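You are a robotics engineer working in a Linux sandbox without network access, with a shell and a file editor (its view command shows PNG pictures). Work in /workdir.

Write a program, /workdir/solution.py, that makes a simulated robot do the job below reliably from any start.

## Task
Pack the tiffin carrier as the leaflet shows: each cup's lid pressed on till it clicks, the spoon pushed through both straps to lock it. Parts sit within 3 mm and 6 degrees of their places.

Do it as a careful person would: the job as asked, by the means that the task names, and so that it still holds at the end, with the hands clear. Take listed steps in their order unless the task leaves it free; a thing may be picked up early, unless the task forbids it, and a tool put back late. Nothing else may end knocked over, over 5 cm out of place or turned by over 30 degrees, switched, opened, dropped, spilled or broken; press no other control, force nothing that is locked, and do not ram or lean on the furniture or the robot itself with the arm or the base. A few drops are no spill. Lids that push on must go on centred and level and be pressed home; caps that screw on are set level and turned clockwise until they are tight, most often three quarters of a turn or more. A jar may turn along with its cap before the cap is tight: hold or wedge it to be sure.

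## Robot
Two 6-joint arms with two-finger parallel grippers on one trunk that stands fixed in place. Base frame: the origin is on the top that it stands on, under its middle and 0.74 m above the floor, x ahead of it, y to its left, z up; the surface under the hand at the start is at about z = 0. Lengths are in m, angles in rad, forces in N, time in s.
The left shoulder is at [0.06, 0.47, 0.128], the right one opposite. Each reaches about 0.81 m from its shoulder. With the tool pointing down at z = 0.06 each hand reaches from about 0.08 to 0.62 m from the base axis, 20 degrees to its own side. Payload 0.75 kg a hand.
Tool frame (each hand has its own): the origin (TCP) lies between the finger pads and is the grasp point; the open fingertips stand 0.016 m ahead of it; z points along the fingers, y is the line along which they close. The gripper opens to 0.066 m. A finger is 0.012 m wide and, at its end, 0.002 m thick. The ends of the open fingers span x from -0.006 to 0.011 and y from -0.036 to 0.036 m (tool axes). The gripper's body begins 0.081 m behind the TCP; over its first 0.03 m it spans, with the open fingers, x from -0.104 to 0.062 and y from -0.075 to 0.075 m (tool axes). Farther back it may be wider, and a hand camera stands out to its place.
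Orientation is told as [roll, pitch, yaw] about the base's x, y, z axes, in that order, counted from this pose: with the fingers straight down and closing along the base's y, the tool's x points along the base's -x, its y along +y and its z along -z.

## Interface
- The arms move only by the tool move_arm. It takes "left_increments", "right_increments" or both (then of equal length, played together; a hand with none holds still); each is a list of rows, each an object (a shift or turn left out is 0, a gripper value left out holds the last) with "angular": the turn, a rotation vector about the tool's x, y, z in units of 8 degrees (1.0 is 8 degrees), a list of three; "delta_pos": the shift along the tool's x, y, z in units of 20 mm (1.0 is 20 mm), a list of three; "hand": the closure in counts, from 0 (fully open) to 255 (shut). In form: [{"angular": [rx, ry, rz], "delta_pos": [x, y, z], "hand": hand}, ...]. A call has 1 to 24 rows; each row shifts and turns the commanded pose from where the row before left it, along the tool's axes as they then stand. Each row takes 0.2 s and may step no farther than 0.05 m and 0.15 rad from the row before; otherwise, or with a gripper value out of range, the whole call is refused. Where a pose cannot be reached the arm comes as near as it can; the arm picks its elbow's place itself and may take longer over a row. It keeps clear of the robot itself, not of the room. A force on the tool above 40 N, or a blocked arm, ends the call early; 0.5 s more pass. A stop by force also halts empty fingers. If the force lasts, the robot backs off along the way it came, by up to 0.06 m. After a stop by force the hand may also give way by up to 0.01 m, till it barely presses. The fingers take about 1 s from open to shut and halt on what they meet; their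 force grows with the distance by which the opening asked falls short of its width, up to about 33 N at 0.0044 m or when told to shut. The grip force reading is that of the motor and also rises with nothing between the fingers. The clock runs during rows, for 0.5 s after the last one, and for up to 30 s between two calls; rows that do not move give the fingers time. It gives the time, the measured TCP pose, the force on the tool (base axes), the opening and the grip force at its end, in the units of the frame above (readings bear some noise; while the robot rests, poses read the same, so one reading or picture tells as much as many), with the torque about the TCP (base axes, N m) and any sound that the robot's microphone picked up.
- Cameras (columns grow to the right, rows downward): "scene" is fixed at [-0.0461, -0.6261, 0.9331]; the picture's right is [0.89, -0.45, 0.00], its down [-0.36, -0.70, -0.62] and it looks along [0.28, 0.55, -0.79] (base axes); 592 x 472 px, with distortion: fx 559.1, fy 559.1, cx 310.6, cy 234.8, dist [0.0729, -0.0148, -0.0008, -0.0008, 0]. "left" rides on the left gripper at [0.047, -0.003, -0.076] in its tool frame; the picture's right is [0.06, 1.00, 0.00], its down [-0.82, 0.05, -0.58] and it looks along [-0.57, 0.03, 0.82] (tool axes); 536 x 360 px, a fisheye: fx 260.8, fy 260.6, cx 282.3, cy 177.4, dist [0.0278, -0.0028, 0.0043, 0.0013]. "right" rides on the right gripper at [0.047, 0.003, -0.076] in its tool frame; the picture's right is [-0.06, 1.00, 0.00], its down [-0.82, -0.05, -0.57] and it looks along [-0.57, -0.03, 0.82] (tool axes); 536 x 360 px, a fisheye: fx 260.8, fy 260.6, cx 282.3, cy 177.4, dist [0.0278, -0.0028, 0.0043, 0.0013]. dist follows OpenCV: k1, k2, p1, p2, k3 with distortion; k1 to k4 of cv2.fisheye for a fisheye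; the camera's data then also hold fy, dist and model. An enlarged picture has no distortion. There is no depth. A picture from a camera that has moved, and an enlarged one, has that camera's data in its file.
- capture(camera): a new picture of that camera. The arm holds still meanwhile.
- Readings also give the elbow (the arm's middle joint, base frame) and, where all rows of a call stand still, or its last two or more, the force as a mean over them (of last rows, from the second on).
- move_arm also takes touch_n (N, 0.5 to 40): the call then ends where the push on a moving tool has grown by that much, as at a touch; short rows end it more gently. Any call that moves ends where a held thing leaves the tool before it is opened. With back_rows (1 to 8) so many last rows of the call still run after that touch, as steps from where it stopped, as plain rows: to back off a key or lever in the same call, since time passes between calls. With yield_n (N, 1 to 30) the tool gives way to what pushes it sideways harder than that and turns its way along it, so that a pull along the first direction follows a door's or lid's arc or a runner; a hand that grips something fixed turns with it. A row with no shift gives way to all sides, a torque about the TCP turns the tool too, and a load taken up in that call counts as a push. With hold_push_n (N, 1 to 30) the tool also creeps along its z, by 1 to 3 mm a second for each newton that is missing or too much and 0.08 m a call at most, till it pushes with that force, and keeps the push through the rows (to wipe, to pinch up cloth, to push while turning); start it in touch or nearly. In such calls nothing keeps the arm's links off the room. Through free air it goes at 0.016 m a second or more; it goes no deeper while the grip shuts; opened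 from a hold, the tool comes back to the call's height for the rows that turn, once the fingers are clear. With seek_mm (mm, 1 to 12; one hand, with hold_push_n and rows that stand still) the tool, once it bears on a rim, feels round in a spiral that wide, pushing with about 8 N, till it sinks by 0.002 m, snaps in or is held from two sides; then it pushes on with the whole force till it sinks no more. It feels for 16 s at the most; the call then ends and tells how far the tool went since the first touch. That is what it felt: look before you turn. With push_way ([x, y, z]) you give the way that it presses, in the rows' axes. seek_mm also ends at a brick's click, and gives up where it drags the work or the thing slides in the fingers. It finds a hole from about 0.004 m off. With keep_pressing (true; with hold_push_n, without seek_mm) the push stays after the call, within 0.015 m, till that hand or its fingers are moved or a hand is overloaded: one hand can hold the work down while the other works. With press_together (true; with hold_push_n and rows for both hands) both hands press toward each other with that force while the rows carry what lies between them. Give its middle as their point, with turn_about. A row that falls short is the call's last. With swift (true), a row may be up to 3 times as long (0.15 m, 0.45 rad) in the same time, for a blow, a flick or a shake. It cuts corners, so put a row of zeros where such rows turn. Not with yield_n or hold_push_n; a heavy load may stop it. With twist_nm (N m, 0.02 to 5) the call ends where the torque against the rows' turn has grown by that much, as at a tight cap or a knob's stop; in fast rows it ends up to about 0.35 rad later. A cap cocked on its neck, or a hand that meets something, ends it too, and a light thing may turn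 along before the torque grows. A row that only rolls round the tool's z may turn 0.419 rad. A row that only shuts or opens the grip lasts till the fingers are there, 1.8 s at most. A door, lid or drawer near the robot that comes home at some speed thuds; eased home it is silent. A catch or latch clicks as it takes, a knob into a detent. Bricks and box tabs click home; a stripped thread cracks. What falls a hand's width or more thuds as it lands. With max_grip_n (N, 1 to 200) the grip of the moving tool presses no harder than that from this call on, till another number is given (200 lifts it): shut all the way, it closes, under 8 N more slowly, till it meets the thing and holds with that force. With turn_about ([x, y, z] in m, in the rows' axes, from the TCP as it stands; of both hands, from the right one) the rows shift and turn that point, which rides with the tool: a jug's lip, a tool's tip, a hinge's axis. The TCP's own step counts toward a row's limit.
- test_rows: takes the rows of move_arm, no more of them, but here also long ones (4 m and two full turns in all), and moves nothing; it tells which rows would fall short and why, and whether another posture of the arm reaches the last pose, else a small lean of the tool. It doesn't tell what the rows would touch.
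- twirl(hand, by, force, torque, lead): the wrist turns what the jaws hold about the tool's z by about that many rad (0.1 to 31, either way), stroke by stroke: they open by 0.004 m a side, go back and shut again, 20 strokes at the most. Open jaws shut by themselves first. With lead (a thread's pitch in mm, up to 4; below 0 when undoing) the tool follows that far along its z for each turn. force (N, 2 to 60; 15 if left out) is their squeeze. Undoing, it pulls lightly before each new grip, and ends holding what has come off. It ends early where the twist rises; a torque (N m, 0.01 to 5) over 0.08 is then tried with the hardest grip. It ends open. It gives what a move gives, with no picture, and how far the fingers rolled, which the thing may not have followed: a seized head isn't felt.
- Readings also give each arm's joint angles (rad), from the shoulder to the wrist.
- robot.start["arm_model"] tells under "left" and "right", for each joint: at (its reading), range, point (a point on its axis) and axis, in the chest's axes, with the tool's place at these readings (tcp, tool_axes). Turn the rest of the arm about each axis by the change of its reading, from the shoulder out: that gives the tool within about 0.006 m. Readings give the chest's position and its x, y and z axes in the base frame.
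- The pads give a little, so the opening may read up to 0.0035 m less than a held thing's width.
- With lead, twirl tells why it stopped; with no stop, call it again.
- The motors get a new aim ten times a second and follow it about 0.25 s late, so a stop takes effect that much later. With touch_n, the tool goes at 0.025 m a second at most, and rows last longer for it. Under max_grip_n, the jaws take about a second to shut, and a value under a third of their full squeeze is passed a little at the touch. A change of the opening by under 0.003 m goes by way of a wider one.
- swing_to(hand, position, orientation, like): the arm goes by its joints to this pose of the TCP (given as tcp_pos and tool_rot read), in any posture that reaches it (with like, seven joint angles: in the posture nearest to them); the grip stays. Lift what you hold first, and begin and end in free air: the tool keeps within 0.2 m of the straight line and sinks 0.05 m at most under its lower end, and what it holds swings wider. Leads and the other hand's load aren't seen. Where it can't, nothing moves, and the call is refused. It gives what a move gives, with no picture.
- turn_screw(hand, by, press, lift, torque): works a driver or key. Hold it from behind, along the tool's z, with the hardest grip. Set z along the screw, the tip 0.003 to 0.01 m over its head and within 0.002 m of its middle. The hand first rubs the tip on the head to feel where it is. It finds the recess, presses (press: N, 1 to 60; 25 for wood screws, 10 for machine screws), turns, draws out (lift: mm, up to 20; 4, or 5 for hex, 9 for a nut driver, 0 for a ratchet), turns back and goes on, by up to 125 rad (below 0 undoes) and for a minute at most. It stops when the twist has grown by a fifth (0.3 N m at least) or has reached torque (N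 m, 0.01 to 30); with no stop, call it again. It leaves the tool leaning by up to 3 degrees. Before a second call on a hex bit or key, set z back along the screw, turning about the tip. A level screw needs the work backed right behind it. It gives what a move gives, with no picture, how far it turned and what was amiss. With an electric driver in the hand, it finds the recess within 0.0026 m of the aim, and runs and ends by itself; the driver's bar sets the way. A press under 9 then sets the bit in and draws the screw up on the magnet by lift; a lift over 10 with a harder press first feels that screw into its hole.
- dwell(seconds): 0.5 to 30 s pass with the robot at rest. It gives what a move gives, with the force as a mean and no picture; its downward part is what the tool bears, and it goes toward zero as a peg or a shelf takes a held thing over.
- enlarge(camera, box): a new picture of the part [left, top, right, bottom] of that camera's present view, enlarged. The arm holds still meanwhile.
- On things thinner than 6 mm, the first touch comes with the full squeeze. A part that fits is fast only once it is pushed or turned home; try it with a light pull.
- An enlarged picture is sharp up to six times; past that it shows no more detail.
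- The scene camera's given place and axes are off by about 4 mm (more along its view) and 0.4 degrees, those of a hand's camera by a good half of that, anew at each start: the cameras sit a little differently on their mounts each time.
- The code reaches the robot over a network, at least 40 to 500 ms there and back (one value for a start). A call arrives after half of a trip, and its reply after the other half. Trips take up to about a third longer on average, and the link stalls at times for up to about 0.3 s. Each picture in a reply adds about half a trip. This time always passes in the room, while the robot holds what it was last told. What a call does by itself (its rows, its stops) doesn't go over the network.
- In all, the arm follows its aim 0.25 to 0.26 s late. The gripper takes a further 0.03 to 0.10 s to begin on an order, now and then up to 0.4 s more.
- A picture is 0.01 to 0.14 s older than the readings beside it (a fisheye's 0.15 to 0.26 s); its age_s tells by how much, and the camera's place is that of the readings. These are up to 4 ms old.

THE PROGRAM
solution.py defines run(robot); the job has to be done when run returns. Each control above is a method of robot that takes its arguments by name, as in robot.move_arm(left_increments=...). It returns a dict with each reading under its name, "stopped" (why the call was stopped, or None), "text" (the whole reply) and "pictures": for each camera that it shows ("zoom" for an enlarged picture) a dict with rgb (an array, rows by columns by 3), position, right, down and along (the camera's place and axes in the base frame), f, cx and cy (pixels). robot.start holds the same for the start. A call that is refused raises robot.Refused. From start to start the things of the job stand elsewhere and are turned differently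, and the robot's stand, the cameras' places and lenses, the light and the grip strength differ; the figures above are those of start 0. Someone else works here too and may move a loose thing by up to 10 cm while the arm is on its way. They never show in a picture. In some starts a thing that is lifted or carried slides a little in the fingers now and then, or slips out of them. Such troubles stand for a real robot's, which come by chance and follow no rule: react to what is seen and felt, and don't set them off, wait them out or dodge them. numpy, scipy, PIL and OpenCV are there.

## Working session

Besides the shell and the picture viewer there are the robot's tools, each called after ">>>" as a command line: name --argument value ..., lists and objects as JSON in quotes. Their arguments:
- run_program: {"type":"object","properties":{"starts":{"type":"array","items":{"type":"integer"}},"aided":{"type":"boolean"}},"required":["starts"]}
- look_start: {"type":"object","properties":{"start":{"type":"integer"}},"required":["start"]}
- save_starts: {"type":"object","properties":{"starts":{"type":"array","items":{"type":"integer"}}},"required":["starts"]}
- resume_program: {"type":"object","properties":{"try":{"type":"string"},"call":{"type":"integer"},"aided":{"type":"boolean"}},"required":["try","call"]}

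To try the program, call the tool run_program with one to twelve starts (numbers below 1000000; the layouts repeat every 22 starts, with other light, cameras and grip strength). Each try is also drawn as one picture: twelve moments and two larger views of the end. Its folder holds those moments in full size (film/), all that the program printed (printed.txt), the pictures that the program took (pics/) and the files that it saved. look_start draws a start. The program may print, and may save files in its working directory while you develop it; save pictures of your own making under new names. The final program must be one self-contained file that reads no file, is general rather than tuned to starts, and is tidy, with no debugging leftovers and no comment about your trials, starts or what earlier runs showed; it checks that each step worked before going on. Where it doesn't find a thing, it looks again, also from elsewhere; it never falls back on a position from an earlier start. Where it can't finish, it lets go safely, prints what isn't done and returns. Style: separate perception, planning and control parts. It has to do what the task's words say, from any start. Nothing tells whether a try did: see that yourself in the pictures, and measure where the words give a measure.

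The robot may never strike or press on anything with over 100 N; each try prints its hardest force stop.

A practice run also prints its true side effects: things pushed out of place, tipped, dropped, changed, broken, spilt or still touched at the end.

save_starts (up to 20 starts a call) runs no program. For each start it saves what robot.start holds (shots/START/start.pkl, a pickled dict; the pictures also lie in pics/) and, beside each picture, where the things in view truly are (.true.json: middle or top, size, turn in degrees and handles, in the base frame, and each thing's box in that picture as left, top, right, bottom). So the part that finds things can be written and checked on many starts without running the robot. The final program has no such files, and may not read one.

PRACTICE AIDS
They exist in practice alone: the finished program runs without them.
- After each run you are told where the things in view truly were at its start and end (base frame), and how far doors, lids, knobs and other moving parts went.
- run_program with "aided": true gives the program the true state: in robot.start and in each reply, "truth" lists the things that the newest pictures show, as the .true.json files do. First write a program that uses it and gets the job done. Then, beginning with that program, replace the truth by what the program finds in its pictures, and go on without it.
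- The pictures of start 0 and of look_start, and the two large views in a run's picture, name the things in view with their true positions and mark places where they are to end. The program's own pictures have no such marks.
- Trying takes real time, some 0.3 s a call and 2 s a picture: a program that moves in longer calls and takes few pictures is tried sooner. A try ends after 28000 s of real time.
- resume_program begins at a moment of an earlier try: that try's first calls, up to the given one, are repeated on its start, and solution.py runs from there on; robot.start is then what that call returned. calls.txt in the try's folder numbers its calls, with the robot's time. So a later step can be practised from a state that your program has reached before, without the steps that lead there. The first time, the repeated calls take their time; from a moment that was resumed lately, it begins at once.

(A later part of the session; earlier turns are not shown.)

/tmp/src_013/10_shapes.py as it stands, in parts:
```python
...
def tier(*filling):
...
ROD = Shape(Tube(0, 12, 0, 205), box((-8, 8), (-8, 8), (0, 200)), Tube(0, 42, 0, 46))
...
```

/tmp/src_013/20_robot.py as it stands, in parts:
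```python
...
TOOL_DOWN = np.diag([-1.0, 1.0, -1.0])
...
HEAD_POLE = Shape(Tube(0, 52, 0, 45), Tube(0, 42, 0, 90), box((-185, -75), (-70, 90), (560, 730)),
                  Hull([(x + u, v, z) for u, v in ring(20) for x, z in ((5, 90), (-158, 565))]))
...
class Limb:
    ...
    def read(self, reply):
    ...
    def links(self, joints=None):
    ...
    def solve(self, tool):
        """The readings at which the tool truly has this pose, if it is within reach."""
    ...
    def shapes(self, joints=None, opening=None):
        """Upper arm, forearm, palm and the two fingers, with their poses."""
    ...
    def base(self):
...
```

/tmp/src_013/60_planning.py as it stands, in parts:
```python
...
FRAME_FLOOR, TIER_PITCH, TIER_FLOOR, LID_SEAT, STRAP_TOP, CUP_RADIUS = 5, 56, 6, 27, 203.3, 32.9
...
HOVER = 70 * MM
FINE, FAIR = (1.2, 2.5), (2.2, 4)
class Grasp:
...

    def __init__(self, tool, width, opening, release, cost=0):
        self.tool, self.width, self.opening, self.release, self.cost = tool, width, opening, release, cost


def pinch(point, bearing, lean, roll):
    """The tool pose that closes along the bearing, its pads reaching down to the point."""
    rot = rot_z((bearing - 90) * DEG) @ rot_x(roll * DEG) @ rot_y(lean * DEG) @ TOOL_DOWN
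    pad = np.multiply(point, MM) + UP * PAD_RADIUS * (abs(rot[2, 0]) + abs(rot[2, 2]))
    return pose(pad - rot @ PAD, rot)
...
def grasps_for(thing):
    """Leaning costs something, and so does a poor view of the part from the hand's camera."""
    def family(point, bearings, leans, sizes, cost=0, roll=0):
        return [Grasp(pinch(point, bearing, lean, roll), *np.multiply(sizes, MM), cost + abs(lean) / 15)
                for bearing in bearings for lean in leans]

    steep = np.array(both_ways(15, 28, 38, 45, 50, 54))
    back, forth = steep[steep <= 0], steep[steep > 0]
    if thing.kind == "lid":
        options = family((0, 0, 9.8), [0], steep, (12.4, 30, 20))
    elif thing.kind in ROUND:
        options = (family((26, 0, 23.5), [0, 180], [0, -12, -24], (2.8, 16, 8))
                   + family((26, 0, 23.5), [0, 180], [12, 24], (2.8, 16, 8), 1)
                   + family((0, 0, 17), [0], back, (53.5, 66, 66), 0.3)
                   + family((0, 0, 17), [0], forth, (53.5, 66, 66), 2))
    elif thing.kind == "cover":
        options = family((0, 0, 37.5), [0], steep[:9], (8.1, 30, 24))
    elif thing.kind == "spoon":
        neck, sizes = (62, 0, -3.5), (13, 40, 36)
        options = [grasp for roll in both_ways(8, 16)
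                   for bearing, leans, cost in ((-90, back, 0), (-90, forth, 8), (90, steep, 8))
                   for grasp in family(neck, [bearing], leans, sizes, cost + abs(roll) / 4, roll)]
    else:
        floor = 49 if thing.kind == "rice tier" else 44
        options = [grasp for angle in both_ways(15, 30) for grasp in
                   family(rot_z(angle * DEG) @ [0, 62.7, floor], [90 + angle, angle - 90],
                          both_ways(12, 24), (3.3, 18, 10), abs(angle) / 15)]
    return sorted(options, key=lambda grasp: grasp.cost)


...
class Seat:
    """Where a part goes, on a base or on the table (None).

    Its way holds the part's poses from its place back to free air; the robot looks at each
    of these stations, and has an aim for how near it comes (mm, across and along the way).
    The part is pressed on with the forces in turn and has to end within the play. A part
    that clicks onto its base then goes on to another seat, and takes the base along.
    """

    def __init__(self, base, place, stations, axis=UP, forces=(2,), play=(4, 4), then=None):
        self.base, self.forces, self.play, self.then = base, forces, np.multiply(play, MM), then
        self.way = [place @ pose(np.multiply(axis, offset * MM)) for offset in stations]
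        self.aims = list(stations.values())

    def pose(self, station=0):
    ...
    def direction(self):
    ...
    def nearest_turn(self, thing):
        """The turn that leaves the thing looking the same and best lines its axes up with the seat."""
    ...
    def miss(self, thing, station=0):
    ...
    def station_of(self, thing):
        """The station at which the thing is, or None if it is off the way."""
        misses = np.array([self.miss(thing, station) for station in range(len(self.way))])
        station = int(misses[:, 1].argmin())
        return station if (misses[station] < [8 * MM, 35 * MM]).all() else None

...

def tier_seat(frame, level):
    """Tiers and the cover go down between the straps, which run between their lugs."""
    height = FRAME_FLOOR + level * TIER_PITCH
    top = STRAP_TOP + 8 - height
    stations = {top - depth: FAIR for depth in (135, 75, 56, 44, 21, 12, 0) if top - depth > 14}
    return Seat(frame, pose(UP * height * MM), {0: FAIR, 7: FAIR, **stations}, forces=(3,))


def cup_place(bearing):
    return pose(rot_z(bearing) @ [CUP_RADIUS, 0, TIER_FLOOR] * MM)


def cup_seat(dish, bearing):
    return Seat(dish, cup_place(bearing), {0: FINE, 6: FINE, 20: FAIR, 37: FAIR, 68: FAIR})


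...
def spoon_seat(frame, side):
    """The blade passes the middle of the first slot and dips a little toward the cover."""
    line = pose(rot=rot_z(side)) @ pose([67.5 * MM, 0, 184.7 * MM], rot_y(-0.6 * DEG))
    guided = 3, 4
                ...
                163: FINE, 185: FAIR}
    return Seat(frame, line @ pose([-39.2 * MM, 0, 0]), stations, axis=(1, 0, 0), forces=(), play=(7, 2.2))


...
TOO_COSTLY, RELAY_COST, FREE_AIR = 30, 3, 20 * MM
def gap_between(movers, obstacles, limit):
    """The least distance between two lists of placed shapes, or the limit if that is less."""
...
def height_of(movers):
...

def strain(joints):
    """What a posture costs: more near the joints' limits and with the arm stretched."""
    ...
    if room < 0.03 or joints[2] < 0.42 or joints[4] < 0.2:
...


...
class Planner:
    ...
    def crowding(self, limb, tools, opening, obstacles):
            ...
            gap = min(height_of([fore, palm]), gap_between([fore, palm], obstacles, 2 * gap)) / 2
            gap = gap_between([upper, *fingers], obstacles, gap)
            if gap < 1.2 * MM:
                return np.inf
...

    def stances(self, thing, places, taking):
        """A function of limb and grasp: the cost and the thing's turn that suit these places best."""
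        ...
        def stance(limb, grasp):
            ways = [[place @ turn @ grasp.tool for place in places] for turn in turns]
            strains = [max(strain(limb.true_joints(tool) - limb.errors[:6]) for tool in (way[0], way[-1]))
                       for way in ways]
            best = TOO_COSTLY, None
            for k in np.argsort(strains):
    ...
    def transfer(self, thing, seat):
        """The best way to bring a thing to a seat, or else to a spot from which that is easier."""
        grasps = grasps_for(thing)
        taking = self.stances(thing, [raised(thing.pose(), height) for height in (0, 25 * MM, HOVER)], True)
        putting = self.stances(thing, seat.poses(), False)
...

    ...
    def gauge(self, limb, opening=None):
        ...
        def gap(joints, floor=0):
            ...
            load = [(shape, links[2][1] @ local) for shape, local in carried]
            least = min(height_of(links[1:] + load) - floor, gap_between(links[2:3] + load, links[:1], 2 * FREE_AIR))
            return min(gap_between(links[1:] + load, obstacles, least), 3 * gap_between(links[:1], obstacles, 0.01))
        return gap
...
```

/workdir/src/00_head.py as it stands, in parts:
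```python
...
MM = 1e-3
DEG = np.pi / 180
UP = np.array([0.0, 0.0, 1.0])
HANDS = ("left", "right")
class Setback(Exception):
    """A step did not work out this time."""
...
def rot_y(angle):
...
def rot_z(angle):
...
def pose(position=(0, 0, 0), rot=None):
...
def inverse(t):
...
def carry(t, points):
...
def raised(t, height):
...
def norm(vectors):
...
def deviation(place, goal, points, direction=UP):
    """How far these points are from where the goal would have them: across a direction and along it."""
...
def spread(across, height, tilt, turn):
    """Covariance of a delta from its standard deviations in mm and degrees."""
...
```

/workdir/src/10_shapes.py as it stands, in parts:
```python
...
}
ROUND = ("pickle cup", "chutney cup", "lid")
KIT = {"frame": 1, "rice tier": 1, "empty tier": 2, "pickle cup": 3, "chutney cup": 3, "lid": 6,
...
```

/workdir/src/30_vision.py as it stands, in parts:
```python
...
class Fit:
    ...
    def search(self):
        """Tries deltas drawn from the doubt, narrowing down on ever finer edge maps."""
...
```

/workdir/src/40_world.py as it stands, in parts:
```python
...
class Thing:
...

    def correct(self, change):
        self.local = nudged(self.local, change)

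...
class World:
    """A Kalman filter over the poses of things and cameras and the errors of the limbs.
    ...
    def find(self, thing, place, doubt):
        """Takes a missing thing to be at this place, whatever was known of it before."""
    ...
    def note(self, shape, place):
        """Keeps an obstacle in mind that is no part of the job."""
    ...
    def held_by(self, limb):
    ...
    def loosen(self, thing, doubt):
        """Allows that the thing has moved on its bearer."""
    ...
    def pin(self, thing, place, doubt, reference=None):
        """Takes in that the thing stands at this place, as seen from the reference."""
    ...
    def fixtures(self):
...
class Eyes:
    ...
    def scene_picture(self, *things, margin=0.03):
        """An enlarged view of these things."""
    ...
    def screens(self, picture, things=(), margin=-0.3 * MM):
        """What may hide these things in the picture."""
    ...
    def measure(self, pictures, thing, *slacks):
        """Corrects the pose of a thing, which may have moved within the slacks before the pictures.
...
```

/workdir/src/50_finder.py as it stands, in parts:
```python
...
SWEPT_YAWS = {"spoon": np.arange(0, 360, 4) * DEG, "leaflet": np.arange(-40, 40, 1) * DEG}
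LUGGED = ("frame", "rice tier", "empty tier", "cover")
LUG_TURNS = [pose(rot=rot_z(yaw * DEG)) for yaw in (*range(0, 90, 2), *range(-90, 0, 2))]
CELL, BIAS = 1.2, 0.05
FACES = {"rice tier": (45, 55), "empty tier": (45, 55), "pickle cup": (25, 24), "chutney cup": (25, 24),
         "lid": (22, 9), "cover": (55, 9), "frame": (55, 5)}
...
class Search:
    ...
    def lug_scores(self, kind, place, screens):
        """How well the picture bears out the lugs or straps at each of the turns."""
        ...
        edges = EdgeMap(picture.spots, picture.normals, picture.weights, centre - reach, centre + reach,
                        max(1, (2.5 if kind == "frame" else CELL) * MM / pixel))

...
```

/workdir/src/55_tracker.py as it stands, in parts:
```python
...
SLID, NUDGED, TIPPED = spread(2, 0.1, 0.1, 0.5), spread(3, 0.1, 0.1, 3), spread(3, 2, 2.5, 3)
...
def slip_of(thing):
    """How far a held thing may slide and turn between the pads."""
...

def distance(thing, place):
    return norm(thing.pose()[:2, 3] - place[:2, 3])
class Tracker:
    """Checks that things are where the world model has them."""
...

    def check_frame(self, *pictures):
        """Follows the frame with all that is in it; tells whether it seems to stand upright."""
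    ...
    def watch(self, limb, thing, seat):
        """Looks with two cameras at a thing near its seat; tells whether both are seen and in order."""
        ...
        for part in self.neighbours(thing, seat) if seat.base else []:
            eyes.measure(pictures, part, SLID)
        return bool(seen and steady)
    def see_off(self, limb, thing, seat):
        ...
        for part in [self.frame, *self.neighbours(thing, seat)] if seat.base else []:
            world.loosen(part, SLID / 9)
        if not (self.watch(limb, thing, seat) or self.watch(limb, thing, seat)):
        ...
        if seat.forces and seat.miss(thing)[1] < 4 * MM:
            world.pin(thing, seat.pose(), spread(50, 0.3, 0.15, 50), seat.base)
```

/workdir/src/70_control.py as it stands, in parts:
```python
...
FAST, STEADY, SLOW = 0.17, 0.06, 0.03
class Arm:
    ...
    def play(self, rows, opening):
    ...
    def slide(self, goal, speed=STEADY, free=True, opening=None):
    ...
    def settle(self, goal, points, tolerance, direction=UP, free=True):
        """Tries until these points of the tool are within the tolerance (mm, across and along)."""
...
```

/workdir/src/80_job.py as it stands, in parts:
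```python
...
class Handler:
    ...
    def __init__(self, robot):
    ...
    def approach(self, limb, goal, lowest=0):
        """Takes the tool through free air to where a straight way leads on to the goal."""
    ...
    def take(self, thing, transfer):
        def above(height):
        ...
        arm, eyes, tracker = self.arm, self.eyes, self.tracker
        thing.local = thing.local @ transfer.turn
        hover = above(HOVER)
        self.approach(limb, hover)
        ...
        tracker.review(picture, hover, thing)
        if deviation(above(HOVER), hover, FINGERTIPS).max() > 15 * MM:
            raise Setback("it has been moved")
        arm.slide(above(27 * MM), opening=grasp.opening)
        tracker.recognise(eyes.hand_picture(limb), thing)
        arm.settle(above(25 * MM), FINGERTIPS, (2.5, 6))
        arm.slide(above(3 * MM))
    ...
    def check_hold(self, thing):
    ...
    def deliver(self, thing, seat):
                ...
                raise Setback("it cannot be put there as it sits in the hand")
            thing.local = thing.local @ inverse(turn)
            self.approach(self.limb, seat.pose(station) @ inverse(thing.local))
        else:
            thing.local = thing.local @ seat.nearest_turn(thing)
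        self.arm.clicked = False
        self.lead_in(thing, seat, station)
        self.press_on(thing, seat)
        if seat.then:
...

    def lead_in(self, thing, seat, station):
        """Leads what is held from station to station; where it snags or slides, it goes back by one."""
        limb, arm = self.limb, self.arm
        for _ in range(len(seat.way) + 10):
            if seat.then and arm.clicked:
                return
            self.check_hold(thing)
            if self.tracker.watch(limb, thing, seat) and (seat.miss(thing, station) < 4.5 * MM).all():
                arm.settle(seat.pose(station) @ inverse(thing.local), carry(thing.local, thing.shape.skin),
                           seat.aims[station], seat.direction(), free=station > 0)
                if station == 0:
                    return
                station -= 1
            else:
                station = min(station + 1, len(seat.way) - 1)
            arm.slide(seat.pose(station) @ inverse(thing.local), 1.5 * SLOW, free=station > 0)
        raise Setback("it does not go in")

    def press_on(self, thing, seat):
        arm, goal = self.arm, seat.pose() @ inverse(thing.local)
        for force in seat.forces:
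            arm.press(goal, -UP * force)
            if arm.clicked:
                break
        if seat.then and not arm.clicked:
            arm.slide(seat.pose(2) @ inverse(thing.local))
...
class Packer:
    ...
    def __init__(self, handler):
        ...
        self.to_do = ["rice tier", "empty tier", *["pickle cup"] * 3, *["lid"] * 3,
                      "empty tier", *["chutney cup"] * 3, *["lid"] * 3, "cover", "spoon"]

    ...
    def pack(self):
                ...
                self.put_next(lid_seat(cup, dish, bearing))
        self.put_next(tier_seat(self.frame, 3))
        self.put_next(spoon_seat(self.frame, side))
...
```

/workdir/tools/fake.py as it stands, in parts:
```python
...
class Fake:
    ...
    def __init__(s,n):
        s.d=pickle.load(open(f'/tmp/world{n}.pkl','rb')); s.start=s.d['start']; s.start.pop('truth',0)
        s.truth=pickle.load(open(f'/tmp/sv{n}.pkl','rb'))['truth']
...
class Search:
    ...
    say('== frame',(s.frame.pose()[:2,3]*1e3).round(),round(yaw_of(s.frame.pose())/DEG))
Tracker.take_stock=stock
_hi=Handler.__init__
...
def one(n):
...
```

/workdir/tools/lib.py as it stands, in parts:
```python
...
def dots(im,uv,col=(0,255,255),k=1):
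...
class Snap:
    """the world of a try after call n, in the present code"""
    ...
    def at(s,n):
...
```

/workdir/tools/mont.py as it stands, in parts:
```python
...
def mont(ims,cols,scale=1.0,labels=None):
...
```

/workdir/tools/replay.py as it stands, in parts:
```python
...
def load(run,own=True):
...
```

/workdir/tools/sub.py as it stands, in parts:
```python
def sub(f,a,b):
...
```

```bash
cd /workdir; for s in 17 3; do grep "====\|LOOK\|SETBACK\|Error\|LUG" runs/015_start$s/dev.txt | grep -v "LOOK shaken" | cut -c10-130; grep REGAIN runs/015_start$s/dev.txt | head -2; done
```

```text
 LUG 0 0 8.5 1.6 err [-1.2  2.5  0. ] yaw -0.2 tilt 0.0/0
 LUG 1 0 4.4 0.8 err [-1.3  2.6  0. ] yaw -0.1 tilt 0.1/0
 LUG 2 0 6.3 1.7 err [-1.4  2.6  0. ] yaw -0.1 tilt 0.1/0
 LUG 0 0 6.9 3.1 err [-0.6  1.8  0. ] yaw 0.5 tilt 0.0/0
 LUG 1 0 5.0 2.0 err [-0.6  2.   0. ] yaw 0.5 tilt 0.0/0
 LUG 2 0 3.8 3.4 err [-1.4  3.  -0. ] yaw 2.3 tilt 0.0/0
 LUG 0 0 6.3 1.9 err [-1.6  0.8 -0. ] yaw 0.2 tilt 0.0/0
 LUG 1 0 7.0 1.5 err [-1.6  0.8 -0. ] yaw 0.1 tilt 0.0/0
 LUG 2 0 4.1 2.0 err [-1.7  0.8 -0. ] yaw 0.1 tilt 0.0/0
 ==== roll 0 floor 47
 LOOK shut open 3.4 tilt 0.7 tip [ 0.5 62.4 45.7] [(0, [0.0, 0.062])] 22.4
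 LOOK lifted open 4.4 tilt 7.8 tip [ 2.6 61.7 46.6] [(8, [0.016, 0.095])] 22.1
 LOOK waited open 4.8 tilt 8.1 tip [ 2.5 61.6 46.3] [(8, [0.016, 0.097])] 22.0
 ==== roll 0 floor 42
 LOOK shut open 3.4 tilt 0.5 tip [-0.8 62.4 42.8] [(0, [0.0, 0.062])] 21.9
 LOOK lifted open 4.4 tilt 7.1 tip [ 0.8 61.9 43.7] [(7, [0.016, 0.095])] 22.0
 LOOK waited open 4.4 tilt 7.0 tip [ 0.8 61.8 43.8] [(7, [0.016, 0.095])] 21.8
 ==== roll 15 floor 48
 LOOK shut open 6.1 tilt 0.9 tip [ 0.1 60.8 46.6] [(0, [0.0, 0.062])] 22.1
 LOOK lifted open 5.8 tilt 0.6 tip [ 0.  60.8 46.6] [(0, [0.031, 0.095])] 22.2
 LOOK waited open 5.8 tilt 0.9 tip [-0.  60.9 46.8] [(1, [0.033, 0.097])] 22.3
 ==== roll 30 floor 48
 LOOK shut open 4.8 tilt 19.3 tip [-0.1 62.3 48.3] [(19, [-0.002, 0.102])] 21.8
 LOOK lifted open 4.8 tilt 19.4 tip [-0.  62.2 48.5] [(19, [0.032, 0.135])] 22.0
 LOOK waited open 5.1 tilt 19.1 tip [ 0.4 62.2 48.7] [(18, [0.033, 0.134])] 21.8
 ==== roll 42 floor 48
 LOOK shut open 4.4 tilt 30.8 tip [ 2.3 63.3 44.7] [(33, [-0.001, 0.125])] 22.0
 LOOK lifted open 4.4 tilt 30.7 tip [ 2.5 63.2 44.7] [(32, [0.033, 0.159])] 22.0
 LOOK waited open 4.4 tilt 30.8 tip [ 2.6 63.2 44.6] [(32, [0.033, 0.159])] 21.4
 ==== roll 0 floor 49
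 ** SETBACK it has been moved
 72   118 REGAIN [ 0.1  0.2  0.4  0.5 -0.6  0.3] 1.0 s
 96   158 REGAIN [-0.1  0.1  0.1  0.1 -1.2  3.2] 1.1 s
 LUG 0 0 2.7 0.7 err [6.8 2.9 0. ] yaw -0.8 tilt 0.0/0
 LUG 1 0 3.3 1.2 err [6.4 2.8 0. ] yaw -0.8 tilt 0.0/0
 LUG 2 0 1.7 0.4 err [6.  2.8 0. ] yaw -0.7 tilt 0.0/0
 LUG 0 0 7.5 1.7 err [3.6 2.5 0. ] yaw 0.7 tilt 0.0/0
 LUG 1 0 5.7 1.4 err [3.5 2.6 0. ] yaw 0.6 tilt 0.0/0
 LUG 2 0 4.4 0.4 err [3.5 2.6 0. ] yaw 0.5 tilt 0.0/0
 ==== roll 0 floor 47
 LOOK shut open 3.4 tilt 0.5 tip [ 0.4 62.5 47. ] [(0, [0.0, 0.062])] 32.9
 LOOK lifted open 3.4 tilt 0.8 tip [ 0.4 62.3 47.1] [(2, [0.028, 0.094])] 33.1
 LOOK waited open 3.4 tilt 0.5 tip [ 0.4 62.1 47.2] [(2, [0.032, 0.097])] 32.9
 ==== roll 0 floor 42
 LOOK shut open 3.4 tilt 1.5 tip [ 0.6 62.9 45.2] [(0, [0.0, 0.062])] 33.4
 LOOK lifted open 3.4 tilt 1.7 tip [ 1.3 62.3 44.4] [(3, [0.028, 0.096])] 32.5
 LOOK waited open 3.4 tilt 1.9 tip [ 1.4 62.2 44.2] [(3, [0.026, 0.096])] 32.9
 ==== roll 15 floor 48
 LOOK shut open 5.6 tilt 1.4 tip [-0.6 61.2 47.1] [(1, [0.0, 0.065])] 33.2
 LOOK lifted open 3.4 tilt 13.0 tip [-0.9 62.2 46.3] [(13, [0.032, 0.124])] 32.7
 LOOK waited open 3.4 tilt 12.7 tip [-1.  62.1 46.2] [(13, [0.032, 0.123])] 32.7
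 ==== roll 30 floor 48
 LOOK shut open 3.4 tilt 22.6 tip [ 1.3 61.4 50.5] [(28, [0.003, 0.119])] 32.6
 LOOK lifted open 3.4 tilt 22.3 tip [ 1.5 61.3 50.1] [(28, [0.036, 0.152])] 33.0
 LOOK waited open 3.4 tilt 22.1 tip [ 1.5 61.3 49.7] [(28, [0.036, 0.152])] 32.9
 ==== roll 42 floor 48
 LOOK shut open 3.4 tilt 36.5 tip [ 1.5 66.2 57.9] [(40, [0.006, 0.138])] 32.8
 LOOK lifted open 3.4 tilt 36.4 tip [ 1.6 66.1 57.9] [(40, [0.041, 0.172])] 33.0
 LOOK waited open 3.4 tilt 36.6 tip [ 1.5 66.1 57.8] [(40, [0.041, 0.172])] 32.5
 ==== roll 0 floor 49
 ** SETBACK it has been moved
 62    97 REGAIN [ 0.  -0.3  0.1 -0.3 -0.1  0.7] 1.1 s
 87   138 REGAIN [ 0.7 -0.   0.3  2.  -4.6  0.4] 1.0 s
```

```bash
cd /workdir && export OMP_NUM_THREADS=1 OPENBLAS_NUM_THREADS=1 && cat > /tmp/r.py <<'E'
exec(open('/workdir/tools/lib.py').read())
np.set_printoptions(precision=1)
S=Snap('013_start17')
for n in sorted(S.S):
    if S.log[n-1][0]=='capture':
        H=S.at(n); l=H.world.limbs['left']; t=H.world.held_by(l)
        if t: print(n,t.kind,carry(inverse(t.local),[.0031,0,.016])*1e3,l.opening)
import re
H=S.at(20); limb=H.world.limbs['left']; limb.errors*=0; out=[]
for line in open('runs/015_start17/dev.txt'):
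    if 'TEST' in line:
        bb,z,lean,yaw=map(float,line.split()[3:7]); m=re.search(r'\(row (\d+): ([^;]*)',line)
        if not m: out.append('%d %.2f %d %d none'%(bb,z,lean,yaw)); continue
        r=.22-.01*(int(m[1])-2); b=bb*DEG
        T=pose([r*np.cos(b),r*np.sin(b),z],rot_z(-90*DEG)@rot_y(lean*DEG)@rot_z(yaw*DEG)@TOOL_DOWN); L=limb.shapes(limb.solve(T),.066)
        out.append('%d %.2f %d %d r%.2f %s %s'%(bb,z,lean,yaw,r,m[2][-4:],[round(1e3*gap_between([l],[(HEAD_POLE,pose())],.1)) for l in L[1:]]))
for i in range(0,len(out),4): print(' | '.join(out[i:i+4]))
E
python3 /tmp/r.py
```

```text
32 rice tier [ 0.9 61.5 50.5] 0.0051
35 rice tier [ 0.9 61.5 50.5] 0.0068Traceback (most recent call last):
  File "/tmp/r.py", line 9, in <module>
    H=S.at(20); limb=H.world.limbs['left']; limb.errors*=0; out=[]
  File "<string>", line 23, in at
KeyError: 20
```

```bash
cd /workdir && export OMP_NUM_THREADS=1 OPENBLAS_NUM_THREADS=1 && sed -i 's/S.at(20)/S.at(32)/' /tmp/r.py && python3 /tmp/r.py | tail -9
```

```text
0 0.02 0 0 r0.11 body [58, 6, 6, 83] | 0 0.02 0 90 r0.09 body [44, 1, 22, 22] | 0 0.02 0 -90 r0.23 der) [100, 69, 100, 100] | 0 0.02 0 170 r0.11 body [58, 6, 83, 5]
0 0.02 -30 0 r0.11 body [73, 3, 4, 83] | 0 0.02 -30 90 r0.07 body [44, 0, 0, 11] | 0 0.02 -30 -90 r0.23 der) [100, 65, 100, 100] | 0 0.02 -30 170 r0.11 body [73, 1, 85, 4]
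0 0.20 0 0 none | 0 0.20 0 90 none | 0 0.20 0 -90 r0.23 der) [100, 100, 100, 100] | 0 0.20 0 170 none
45 0.02 0 0 r0.10 body [43, 6, 3, 53] | 45 0.02 0 90 r0.10 body [43, 6, 0, 53] | 45 0.02 0 -90 r0.23 der) [100, 85, 100, 87] | 45 0.02 0 170 r0.09 body [36, 1, 39, 2]
45 0.02 -30 0 r0.08 body [72, 22, 0, 37] | 45 0.02 -30 90 r0.09 body [76, 23, 6, 37] | 45 0.02 -30 -90 r0.23 der) [100, 97, 100, 100] | 45 0.02 -30 170 r0.08 body [72, 19, 30, 0]
45 0.20 0 0 none | 45 0.20 0 90 none | 45 0.20 0 -90 r0.23 der) [100, 100, 100, 100] | 45 0.20 0 170 none
90 0.02 0 0 r0.14 body [63, 5, 66, 66] | 90 0.02 0 90 r0.11 body [43, 6, 6, 90] | 90 0.02 0 -90 r0.23 der) [100, 100, 100, 100] | 90 0.02 0 170 r0.23 der) [100, 100, 100, 100]
90 0.02 -30 0 r0.06 body [75, 0, 8, 9] | 90 0.02 -30 90 r0.09 body [95, 33, 0, 54] | 90 0.02 -30 -90 r0.23 der) [100, 100, 100, 100] | 90 0.02 -30 170 r0.23 der) [100, 100, 100, 100]
90 0.20 0 0 none | 90 0.20 0 90 none | 90 0.20 0 -90 r0.23 der) [100, 100, 100, 100] | 90 0.20 0 170 r0.23 der) [100, 100, 100, 100]
```

```bash
cd /workdir && export OMP_NUM_THREADS=1 OPENBLAS_NUM_THREADS=1 && python3 - <<'E'
import sys; sys.path.insert(0,'/workdir/tools')
from sub import sub
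sub('50','CELL, BIAS = 1.2, 0.05\n',''); sub('50','else CELL)','else 1.2)'); sub('50','- BIAS)','- 0.05)')
sub('10','ROUND = (','TIERS = ("rice tier", "empty tier")\nROUND = (')
sub('50','LUGGED = ("frame", "rice tier", "empty tier", "cover")','LUGGED = ("frame", "cover", *TIERS)')
sub('55','''    def check_frame(''','''    def check_lugs(self, picture, tier):
        """From afar a tier's lugs are easily mistaken; a close picture settles where they are."""
        scores = Search(self.eyes, picture).lug_scores(tier.kind, tier.pose(), self.eyes.screens(picture, [tier]))
        if scores.max() > scores[[-2, -1, 0, 1, 2]].max() + 1.3:
            tier.turn(LUG_TURNS[scores.argmax()])
            self.world.loosen(tier, spread(1, 0, 0, 3))
            raise Setback("its lugs are elsewhere than they seemed")

    def check_frame(''')
sub('40','''    def correct(self, change):
        self.local''','''    def turn(self, turn):
        self.local = self.local @ turn

    def correct(self, change):
        self.local''')
sub('55','thing.local = thing.local @ seat.nearest_turn(thing)','thing.turn(seat.nearest_turn(thing))')
sub('80','thing.local = thing.local @ seat.nearest_turn(thing)','thing.turn(seat.nearest_turn(thing))')
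sub('80','thing.local = thing.local @ transfer.turn','thing.turn(transfer.turn)')
sub('80','thing.local = thing.local @ inverse(turn)','thing.turn(inverse(turn))')
sub('55','''            world.pin(thing, seat.pose(), spread(50, 0.3, 0.15, 50), seat.base)''','''            nested = seat.base is self.frame and seat.miss(thing)[0] < 6 * MM
            world.pin(thing, seat.pose(), spread(0.6 if nested else 50, 0.3, 0.15, 50), seat.base)''')
sub('55','''            eyes.measure(pictures, part, SLID)''','''            eyes.measure(pictures, part, play_of(part))''')
sub('55','''            world.loosen(part, SLID / 9)''','''            world.loosen(part, play_of(part) / 9)''')
sub('55','''def distance(''','''def play_of(part):
    """How far a part of the stack may slide at a touch."""
    return SLID / 25 if part.kind in (*TIERS, "cover") else SLID


def distance(''')
sub('60','''    def __init__(self, tool, width, opening, release, cost=0):
        self.tool, self.width, self.opening, self.release, self.cost = tool, width, opening, release, cost
''','''    def __init__(self, tool, width, opening, release, cost=0):
        self.tool, self.width, self.opening, self.release, self.cost = tool, width, opening, release, cost


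def lookout(thing, tool):
    """From where the hand looks at a thing before it takes it there; a tier's lugs have to show."""
    return raised(tool, HOVER) @ pose([50 * MM * (thing.kind in TIERS), 0, 0])
''')
sub('60','floor = 49 if thing.kind == "rice tier" else 44','floor = 46 if thing.kind == "rice tier" else 39')
sub('60','''        self.way = [place @ pose(np.multiply(axis, offset * MM)) for offset in stations]
''','''        self.way = [place @ pose(np.multiply(offset, MM if np.ndim(offset) else axis * MM)) for offset in stations]
''')
sub('60','axis=(1, 0, 0), forces=(), play=(7, 2.2))','axis=AHEAD, forces=(), play=(7, 2.2),\n                tight=UP)')
sub('00','UP = np.array([0.0, 0.0, 1.0])','AHEAD, _, UP = np.eye(3)')
sub('60','play=(4, 4), then=None):','play=(4, 4), tight=0 * UP, then=None):')
sub('60','''        self.aims = list(stations.values())
''','''        self.aims, self.tight = list(stations.values()), tight
''')
sub('60','''    The part is pressed on with the forces in turn and has to end within the play. A part
    that clicks onto its base then goes on to another seat, and takes the base along.''','''    If it snags, it feels for the opening along the tight direction. The part is pressed on
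    with the forces in turn and has to end within the play. A part that clicks onto its base
    then goes on to another seat, and takes the base along.''')
sub('60','station = int(misses[:, 1].argmin())','station = int(norm(misses).argmin())')
s=open('src/60_planning.py').read()
a=s.index('def tier_seat('); b=s.index('def cup_place(')
s=s[:a]+'''def tier_seat(frame, level):
    """A tier slips in between the straps from the side; then its lugs go down over their tips."""
    height = FRAME_FLOOR + level * TIER_PITCH
    top = STRAP_TOP - height
    between = [top - depth for depth in (125, 67, 48, 35) if top - depth > 14]
    stations = [0, 7, *between, top - 24, (0, 28, top - 20), (0, 28, top + 10)]
    return Seat(frame, pose(UP * height * MM), dict.fromkeys(stations, FAIR), forces=(3,))


def cover_seat(frame):
    stations = {0: FAIR, 7: FAIR, 16: FAIR, 27: FINE, 40: FAIR}
    return Seat(frame, pose(UP * (FRAME_FLOOR + 3 * TIER_PITCH) * MM), stations, forces=(3,), tight=AHEAD)


'''+s[b:]
open('src/60_planning.py','w').write(s)
sub('60','''            ways = [[place @ turn @ grasp.tool for place in places] for turn in turns]
''','''            ways = [[place @ turn @ grasp.tool for place in places] for turn in turns]
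            if taking:
                ways = [[tool, raised(tool, 25 * MM), lookout(thing, tool)] for tool, *_ in ways]
''')
sub('60','''self.stances(thing, [raised(thing.pose(), height) for height in (0, 25 * MM, HOVER)], True)''','''self.stances(thing, [thing.pose()], True)''')
sub('60','''            gap = gap_between([upper, *fingers], obstacles, gap)
''','''            gap = gap_between([upper, *fingers], obstacles, min(gap, gap_to_base(limb, palm)))
''')
sub('60','''def strain(''','''def gap_to_base(limb, palm):
    """The robot by itself keeps the palm well clear of the arm's base."""
    return gap_between([palm], [limb.base()], 80 * MM) - 40 * MM


def strain(''')
sub('60','''            least = min(height_of(links[1:] + load) - floor, gap_between(links[2:3] + load, links[:1], 2 * FREE_AIR))
''','''            least = min(height_of(links[1:] + load) - floor, gap_to_base(limb, links[2]),
                        gap_between(links[2:3] + load, links[:1], 2 * FREE_AIR))
''')
sub('80','tier_seat(self.frame, 3)','cover_seat(self.frame)'); sub('exp/short.py','tier_seat(self.frame, 3)','cover_seat(self.frame)')
sub('80','hover = above(HOVER)','hover = lookout(thing, above(0))')
sub('80','deviation(above(HOVER), hover,','deviation(lookout(thing, above(0)), hover,')
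sub('80','''            raise Setback("it has been moved")
''','''            raise Setback("it has been moved")
        if thing.kind in TIERS:
            tracker.check_lugs(picture, thing)
''')
sub('80','''            self.approach(self.limb, seat.pose(station) @ inverse(thing.local))
''','''            self.approach(self.limb, seat.pose(station) @ inverse(thing.local))
            if thing.kind in TIERS:
                picture = self.eyes.scene_picture(thing)
                if self.eyes.measure([picture], thing, slip_of(thing)):
                    self.tracker.check_lugs(picture, thing)
''')
s=open('src/80_job.py').read()
a=s.index('    def lead_in('); b=s.index('    def press_on(')
s=s[:a]+'''    def lead_in(self, thing, seat, station):
        """Leads what is held from station to station; where it snags or slides, it goes back by one."""
        def goal():
            return seat.pose(station) @ pose(seat.tight * shift * MM) @ inverse(thing.local)

        limb, arm = self.limb, self.arm
        shift, shifts, advanced = 0, itertools.cycle((1.2, -1.2, 0, 2.4, -2.4, 0)), False
        for _ in range(len(seat.way) + 12):
            if seat.then and arm.clicked:
                return
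            self.check_hold(thing)
            if self.tracker.watch(limb, thing, seat) and (seat.miss(thing, station) < 4.5 * MM).all():
                arm.settle(goal(), carry(thing.local, thing.shape.skin), seat.aims[station], seat.direction(),
                           free=station > 0)
                if station == 0:
                    return
                station, advanced = station - 1, True
            elif advanced:
                station, advanced, shift = station + 1, False, next(shifts)
            elif self.tracker.pushed:
                station = min(station + 1, len(seat.way) - 1)
            arm.slide(goal(), 1.5 * SLOW, free=station > 0)
        raise Setback("it does not go in")

'''.replace("            elif self.tracker.pushed:\n","            else:\n")+s[b:]
open('src/80_job.py','w').write(s)
sub('tools/fake.py','Tracker.take_stock=stock','Tracker.take_stock=stock; Tracker.check_lugs=Tracker.take_bearings=lambda *a: None')
E
cat > tools/fsum.sh <<'E'
for n in ${@:-0 1 2 3 26 5 6 7 8 9 10 11 12 13 14 15 16 17 18 19 20 21}; do f=/tmp/fake$n.txt; echo "$n $(grep '== frame' $f | cut -c13-) relays $(grep -c RELAY $f) t $(tail -1 $f | cut -c4-) $(grep 'SETBACK\|Error' $f | cut -c22-50 | sort | uniq -c | tr -s ' \n' ' ')"; done
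E
tools/build.sh; time python3 tools/fake.py | grep "Not fin" | cut -c1-100; bash tools/fsum.sh
```

```text
2186 solution.py
Not finished: the cover could not be brought to its place. Not packed: cover, spoon.
Not finished: the pickle cup could not be brought to its place. Not packed: pickle cup, lid, lid, li
Not finished: the lid could not be brought to its place. Not packed: lid, lid, cover, spoon.
Not finished: the lid could not be brought to its place. Not packed: lid, lid, cover, spoon.
Not finished: the spoon could not be brought to its place. Not packed: spoon.
Not finished: the spoon could not be brought to its place. Not packed: spoon.
0  frame [370. 160.] 13 relays 6 t   1214 cpu 26 
1  frame [360.  51.] 87 relays 4 t   1200 cpu 34 
2  frame [373. 151.] 81 relays 5 t   1182 cpu 30 
3  frame [348. 286.] 69 relays 1 t    922 cpu 20 
26  frame [372. 246.] 75 relays 1 t    752 cpu 22  18 no arm can bring the lid to i 3 there is no free way for the 
5  frame [371.  99.] 83 relays 6 t   1241 cpu 32 
6  frame [185. 151.] 79 relays 4 t   1191 cpu 45  3 there is no free way for the 
7  frame [386. 103.] 68 relays 8 t   1331 cpu 42 
8  frame [386. 267.] 126 relays 2 t   1022 cpu 24 
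9  frame [398. 200.] 93 relays 1 t    896 cpu 48  18 no arm can bring the cover to 3 there is no free way for the 
10  frame [372. 125.] 96 relays 6 t   1245 cpu 33 
11  frame [432. 278.] 20 relays 0 t    233 cpu 7  18 no arm can bring the pickle c 
12  frame [199. 298.] 10 relays 1 t    920 cpu 22 
13  frame [354. 149.] 80 relays 20 t    793 cpu 37  21 there is no free way for the 
14  frame [381. 227.] 87 relays 1 t    971 cpu 54  18 no arm can bring the spoon to 6 there is no free way for the 
15  frame [367. 231.] 99 relays 2 t    992 cpu 20 
16  frame [476. 286.] 112 relays 2 t   1024 cpu 32  3 there is no free way for the 
17  frame [387.  74.] 94 relays 8 t   1399 cpu 51 
18  frame [351. 118.] 93 relays 9 t   1457 cpu 41 
19  frame [362. 133.] 63 relays 3 t   1002 cpu 50  18 no arm can bring the spoon to 
20  frame [274. 149.] 4 relays 2 t   1004 cpu 27 
21  frame [185. 318.] 3 relays 1 t    911 cpu 21 
real	6m12.750s
user	11m59.358s
sys	0m0.262s
```

```bash
cd /workdir && export OMP_NUM_THREADS=1 OPENBLAS_NUM_THREADS=1 && cat >> tools/lib.py <<'E'
def topdown(w,extra=(),k=330):
    im=np.full((int(1.0*k),int(1.3*k),3),30,np.uint8)
    def draw(shape,place,col):
        p=carry(place,shape.skin); dots(im,np.c_[(.8-p[:,1])*k,(.9-p[:,0])*k],col,1,6)
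    for s,p in w.fixtures(): draw(s,p,(150,150,150))
    for t in w.things: draw(t.shape,t.pose(),{'pickle cup':(0,0,255),'chutney cup':(0,255,0),'frame':(0,255,255)}.get(t.kind,(255,255,255)))
    for s,p in extra: draw(s,p,(255,128,0))
    return im
def layout(n):
    d=pickle.load(open(f'/tmp/world{n}.pkl','rb')); w=World(d['start'])
    for k,T in d['things']:
        if k=='spoon': T[2,3]=.0162
        w.find(next(m for m in w.missing if m.kind==k),T,spread(1,.1,.05,1))
    for p in d['rods']: w.note(ROD,p)
    return w
E
cat > /tmp/r.py <<'E'
exec(open('/workdir/tools/lib.py').read())
N=[26,9,11,13,14,19]; cv2.imwrite('v/a.png',mont([topdown(layout(n)) for n in N],3,1,list(map(str,N))))
E
python3 /tmp/r.py; for n in 26 9 13 14 19 6 16; do echo -- $n; grep -m1 -B3 SETBACK /tmp/fake$n.txt | cut -c1-100; done; grep "== plan lid" /tmp/fake26.txt /tmp/fake13.txt | cut -c1-120 | head -12
```

```text
-- 26
329   750   grip 20.0 -> 19.9 0.0
330   752   mv l [349 255 219] miss [0. 0. 0.] dq [ 0.  0. -0.  0.  0.  0.] F [-0.8, 0.0, -0.1]
330   752   AT lid True [ 0. -0.  0.] [ 0.  0. -0.] 
330   752 ** SETBACK no arm can bring the lid to its place
-- 9
363   821   mv l [ 150 -160   25] miss [ 0.  0. -0.] dq [ 0. -0.  0.  0. -0.  0.] F [0.4, 0.7, 0.2]
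364   822   grip 0.0 -> 12.4 0.1
365   824   mv l [ 150 -160   65] miss [ 0.  0. -0.] dq [ 0. -0.  0.  0. -0.  0.] F [0.4, 0.7, 0.2]
365   824 ** SETBACK there is no free way for the arm
-- 13
354   793   mv l [331 156 219] miss [ 0.  0. -0.] dq [ 0. -0.  0. -0. -0. -0.] F [0.4, -0.7, 0.5]
354   793   AT lid True [-0.  0. -0.] [0. 0. 0.] 
354   793 == plan lid at [ 401. -302.] by right cost 4.1/0.0 w 12 lean 0 RELAY [180.  -0.] cpu 1
354   793 ** SETBACK there is no free way for the arm
-- 14
 72   170   mv l [437  86  40] miss [0. 0. 0.] dq [ 0.  0. -0. -0.  0. -0.] F [-0.8, 0.2, -0.2]
 73   171   grip 0.0 -> 2.8 0.0
 74   175   mv l [437  86 160] miss [0. 0. 0.] dq [ 0.  0. -0. -0.  0. -0.] F [-0.8, 0.2, -0.2]
 74   175 ** SETBACK there is no free way for the arm
-- 19
446   994   grip 24.0 -> 24.1 0.1
447   997   mv l [365 132 271] miss [-0.  0. -0.] dq [ 0. -0.  0. -0. -0.  0.] F [-0.6, -0.6, 0.5]
447   997   AT cover True [ 0.  0. -0.] [ 0. -0. -0.] 
447   997 ** SETBACK no arm can bring the spoon to its place
-- 6
339   765   mv r [ 429 -161   24] miss [ 0. -0.  0.] dq [-0.  0. -0.  0.  0. -0.] F [0.1, -0.1, 0.3]
340   766   grip 0.0 -> 12.4 0.1
341   769   mv r [ 429 -161   64] miss [ 0. -0.  0.] dq [-0.  0. -0.  0.  0. -0.] F [0.1, -0.1, 0.3]
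341   769 ** SETBACK there is no free way for the arm
-- 16
355   789   mv l [ 199 -131   25] miss [ 0. -0. -0.] dq [ 0.  0. -0.  0.  0. -0.] F [0.0, -0.1, 0.3]
356   790   grip 0.0 -> 12.4 0.0
357   795   mv l [ 199 -131  245] miss [ 0. -0. -0.] dq [ 0.  0. -0.  0.  0. -0.] F [0.0, -0.1, 0.3]
357   795 ** SETBACK there is no free way for the arm
/tmp/fake26.txt:128   301 == plan lid at [389.  -3.] by left cost 1.7/1.0 w 12 lean -15 cpu 0
/tmp/fake26.txt:150   349 == plan lid at [121.   5.] by left cost 1.8/1.0 w 12 lean -15 cpu 0
/tmp/fake26.txt:172   398 == plan lid at [212. -71.] by left cost 2.0/1.0 w 12 lean -15 cpu 0
/tmp/fake26.txt:306   697 == plan lid at [ 421. -119.] by left cost 5.0/2.5 w 12 lean 38 cpu 1
/tmp/fake13.txt:126   280 == plan lid at [246. -89.] by left cost 1.9/1.0 w 12 lean -15 cpu 0
/tmp/fake13.txt:149   331 == plan lid at [ 393. -197.] by right cost 4.7/0.0 w 12 lean 0 RELAY [180.  -0.] cpu 1
/tmp/fake13.txt:169   377 == plan lid at [180.  -0.] by left cost 1.7/1.0 w 12 lean -15 cpu 0
/tmp/fake13.txt:194   436 == plan lid at [ 207. -177.] by left cost 4.7/2.5 w 12 lean -38 cpu 1
/tmp/fake13.txt:330   738 == plan lid at [ 120. -226.] by left cost 5.7/2.5 w 12 lean 38 cpu 1
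/tmp/fake13.txt:354   793 == plan lid at [ 401. -302.] by right cost 4.1/0.0 w 12 lean 0 RELAY [180.  -0.] cpu 1
/tmp/fake13.txt:354   793 == plan lid at [ 401. -302.] by right cost 4.1/0.0 w 12 lean 0 RELAY [180.  -0.] cpu 1
/tmp/fake13.txt:354   793 == plan lid at [ 401. -302.] by right cost 4.1/0.0 w 12 lean 0 RELAY [180.  -0.] cpu 1
```

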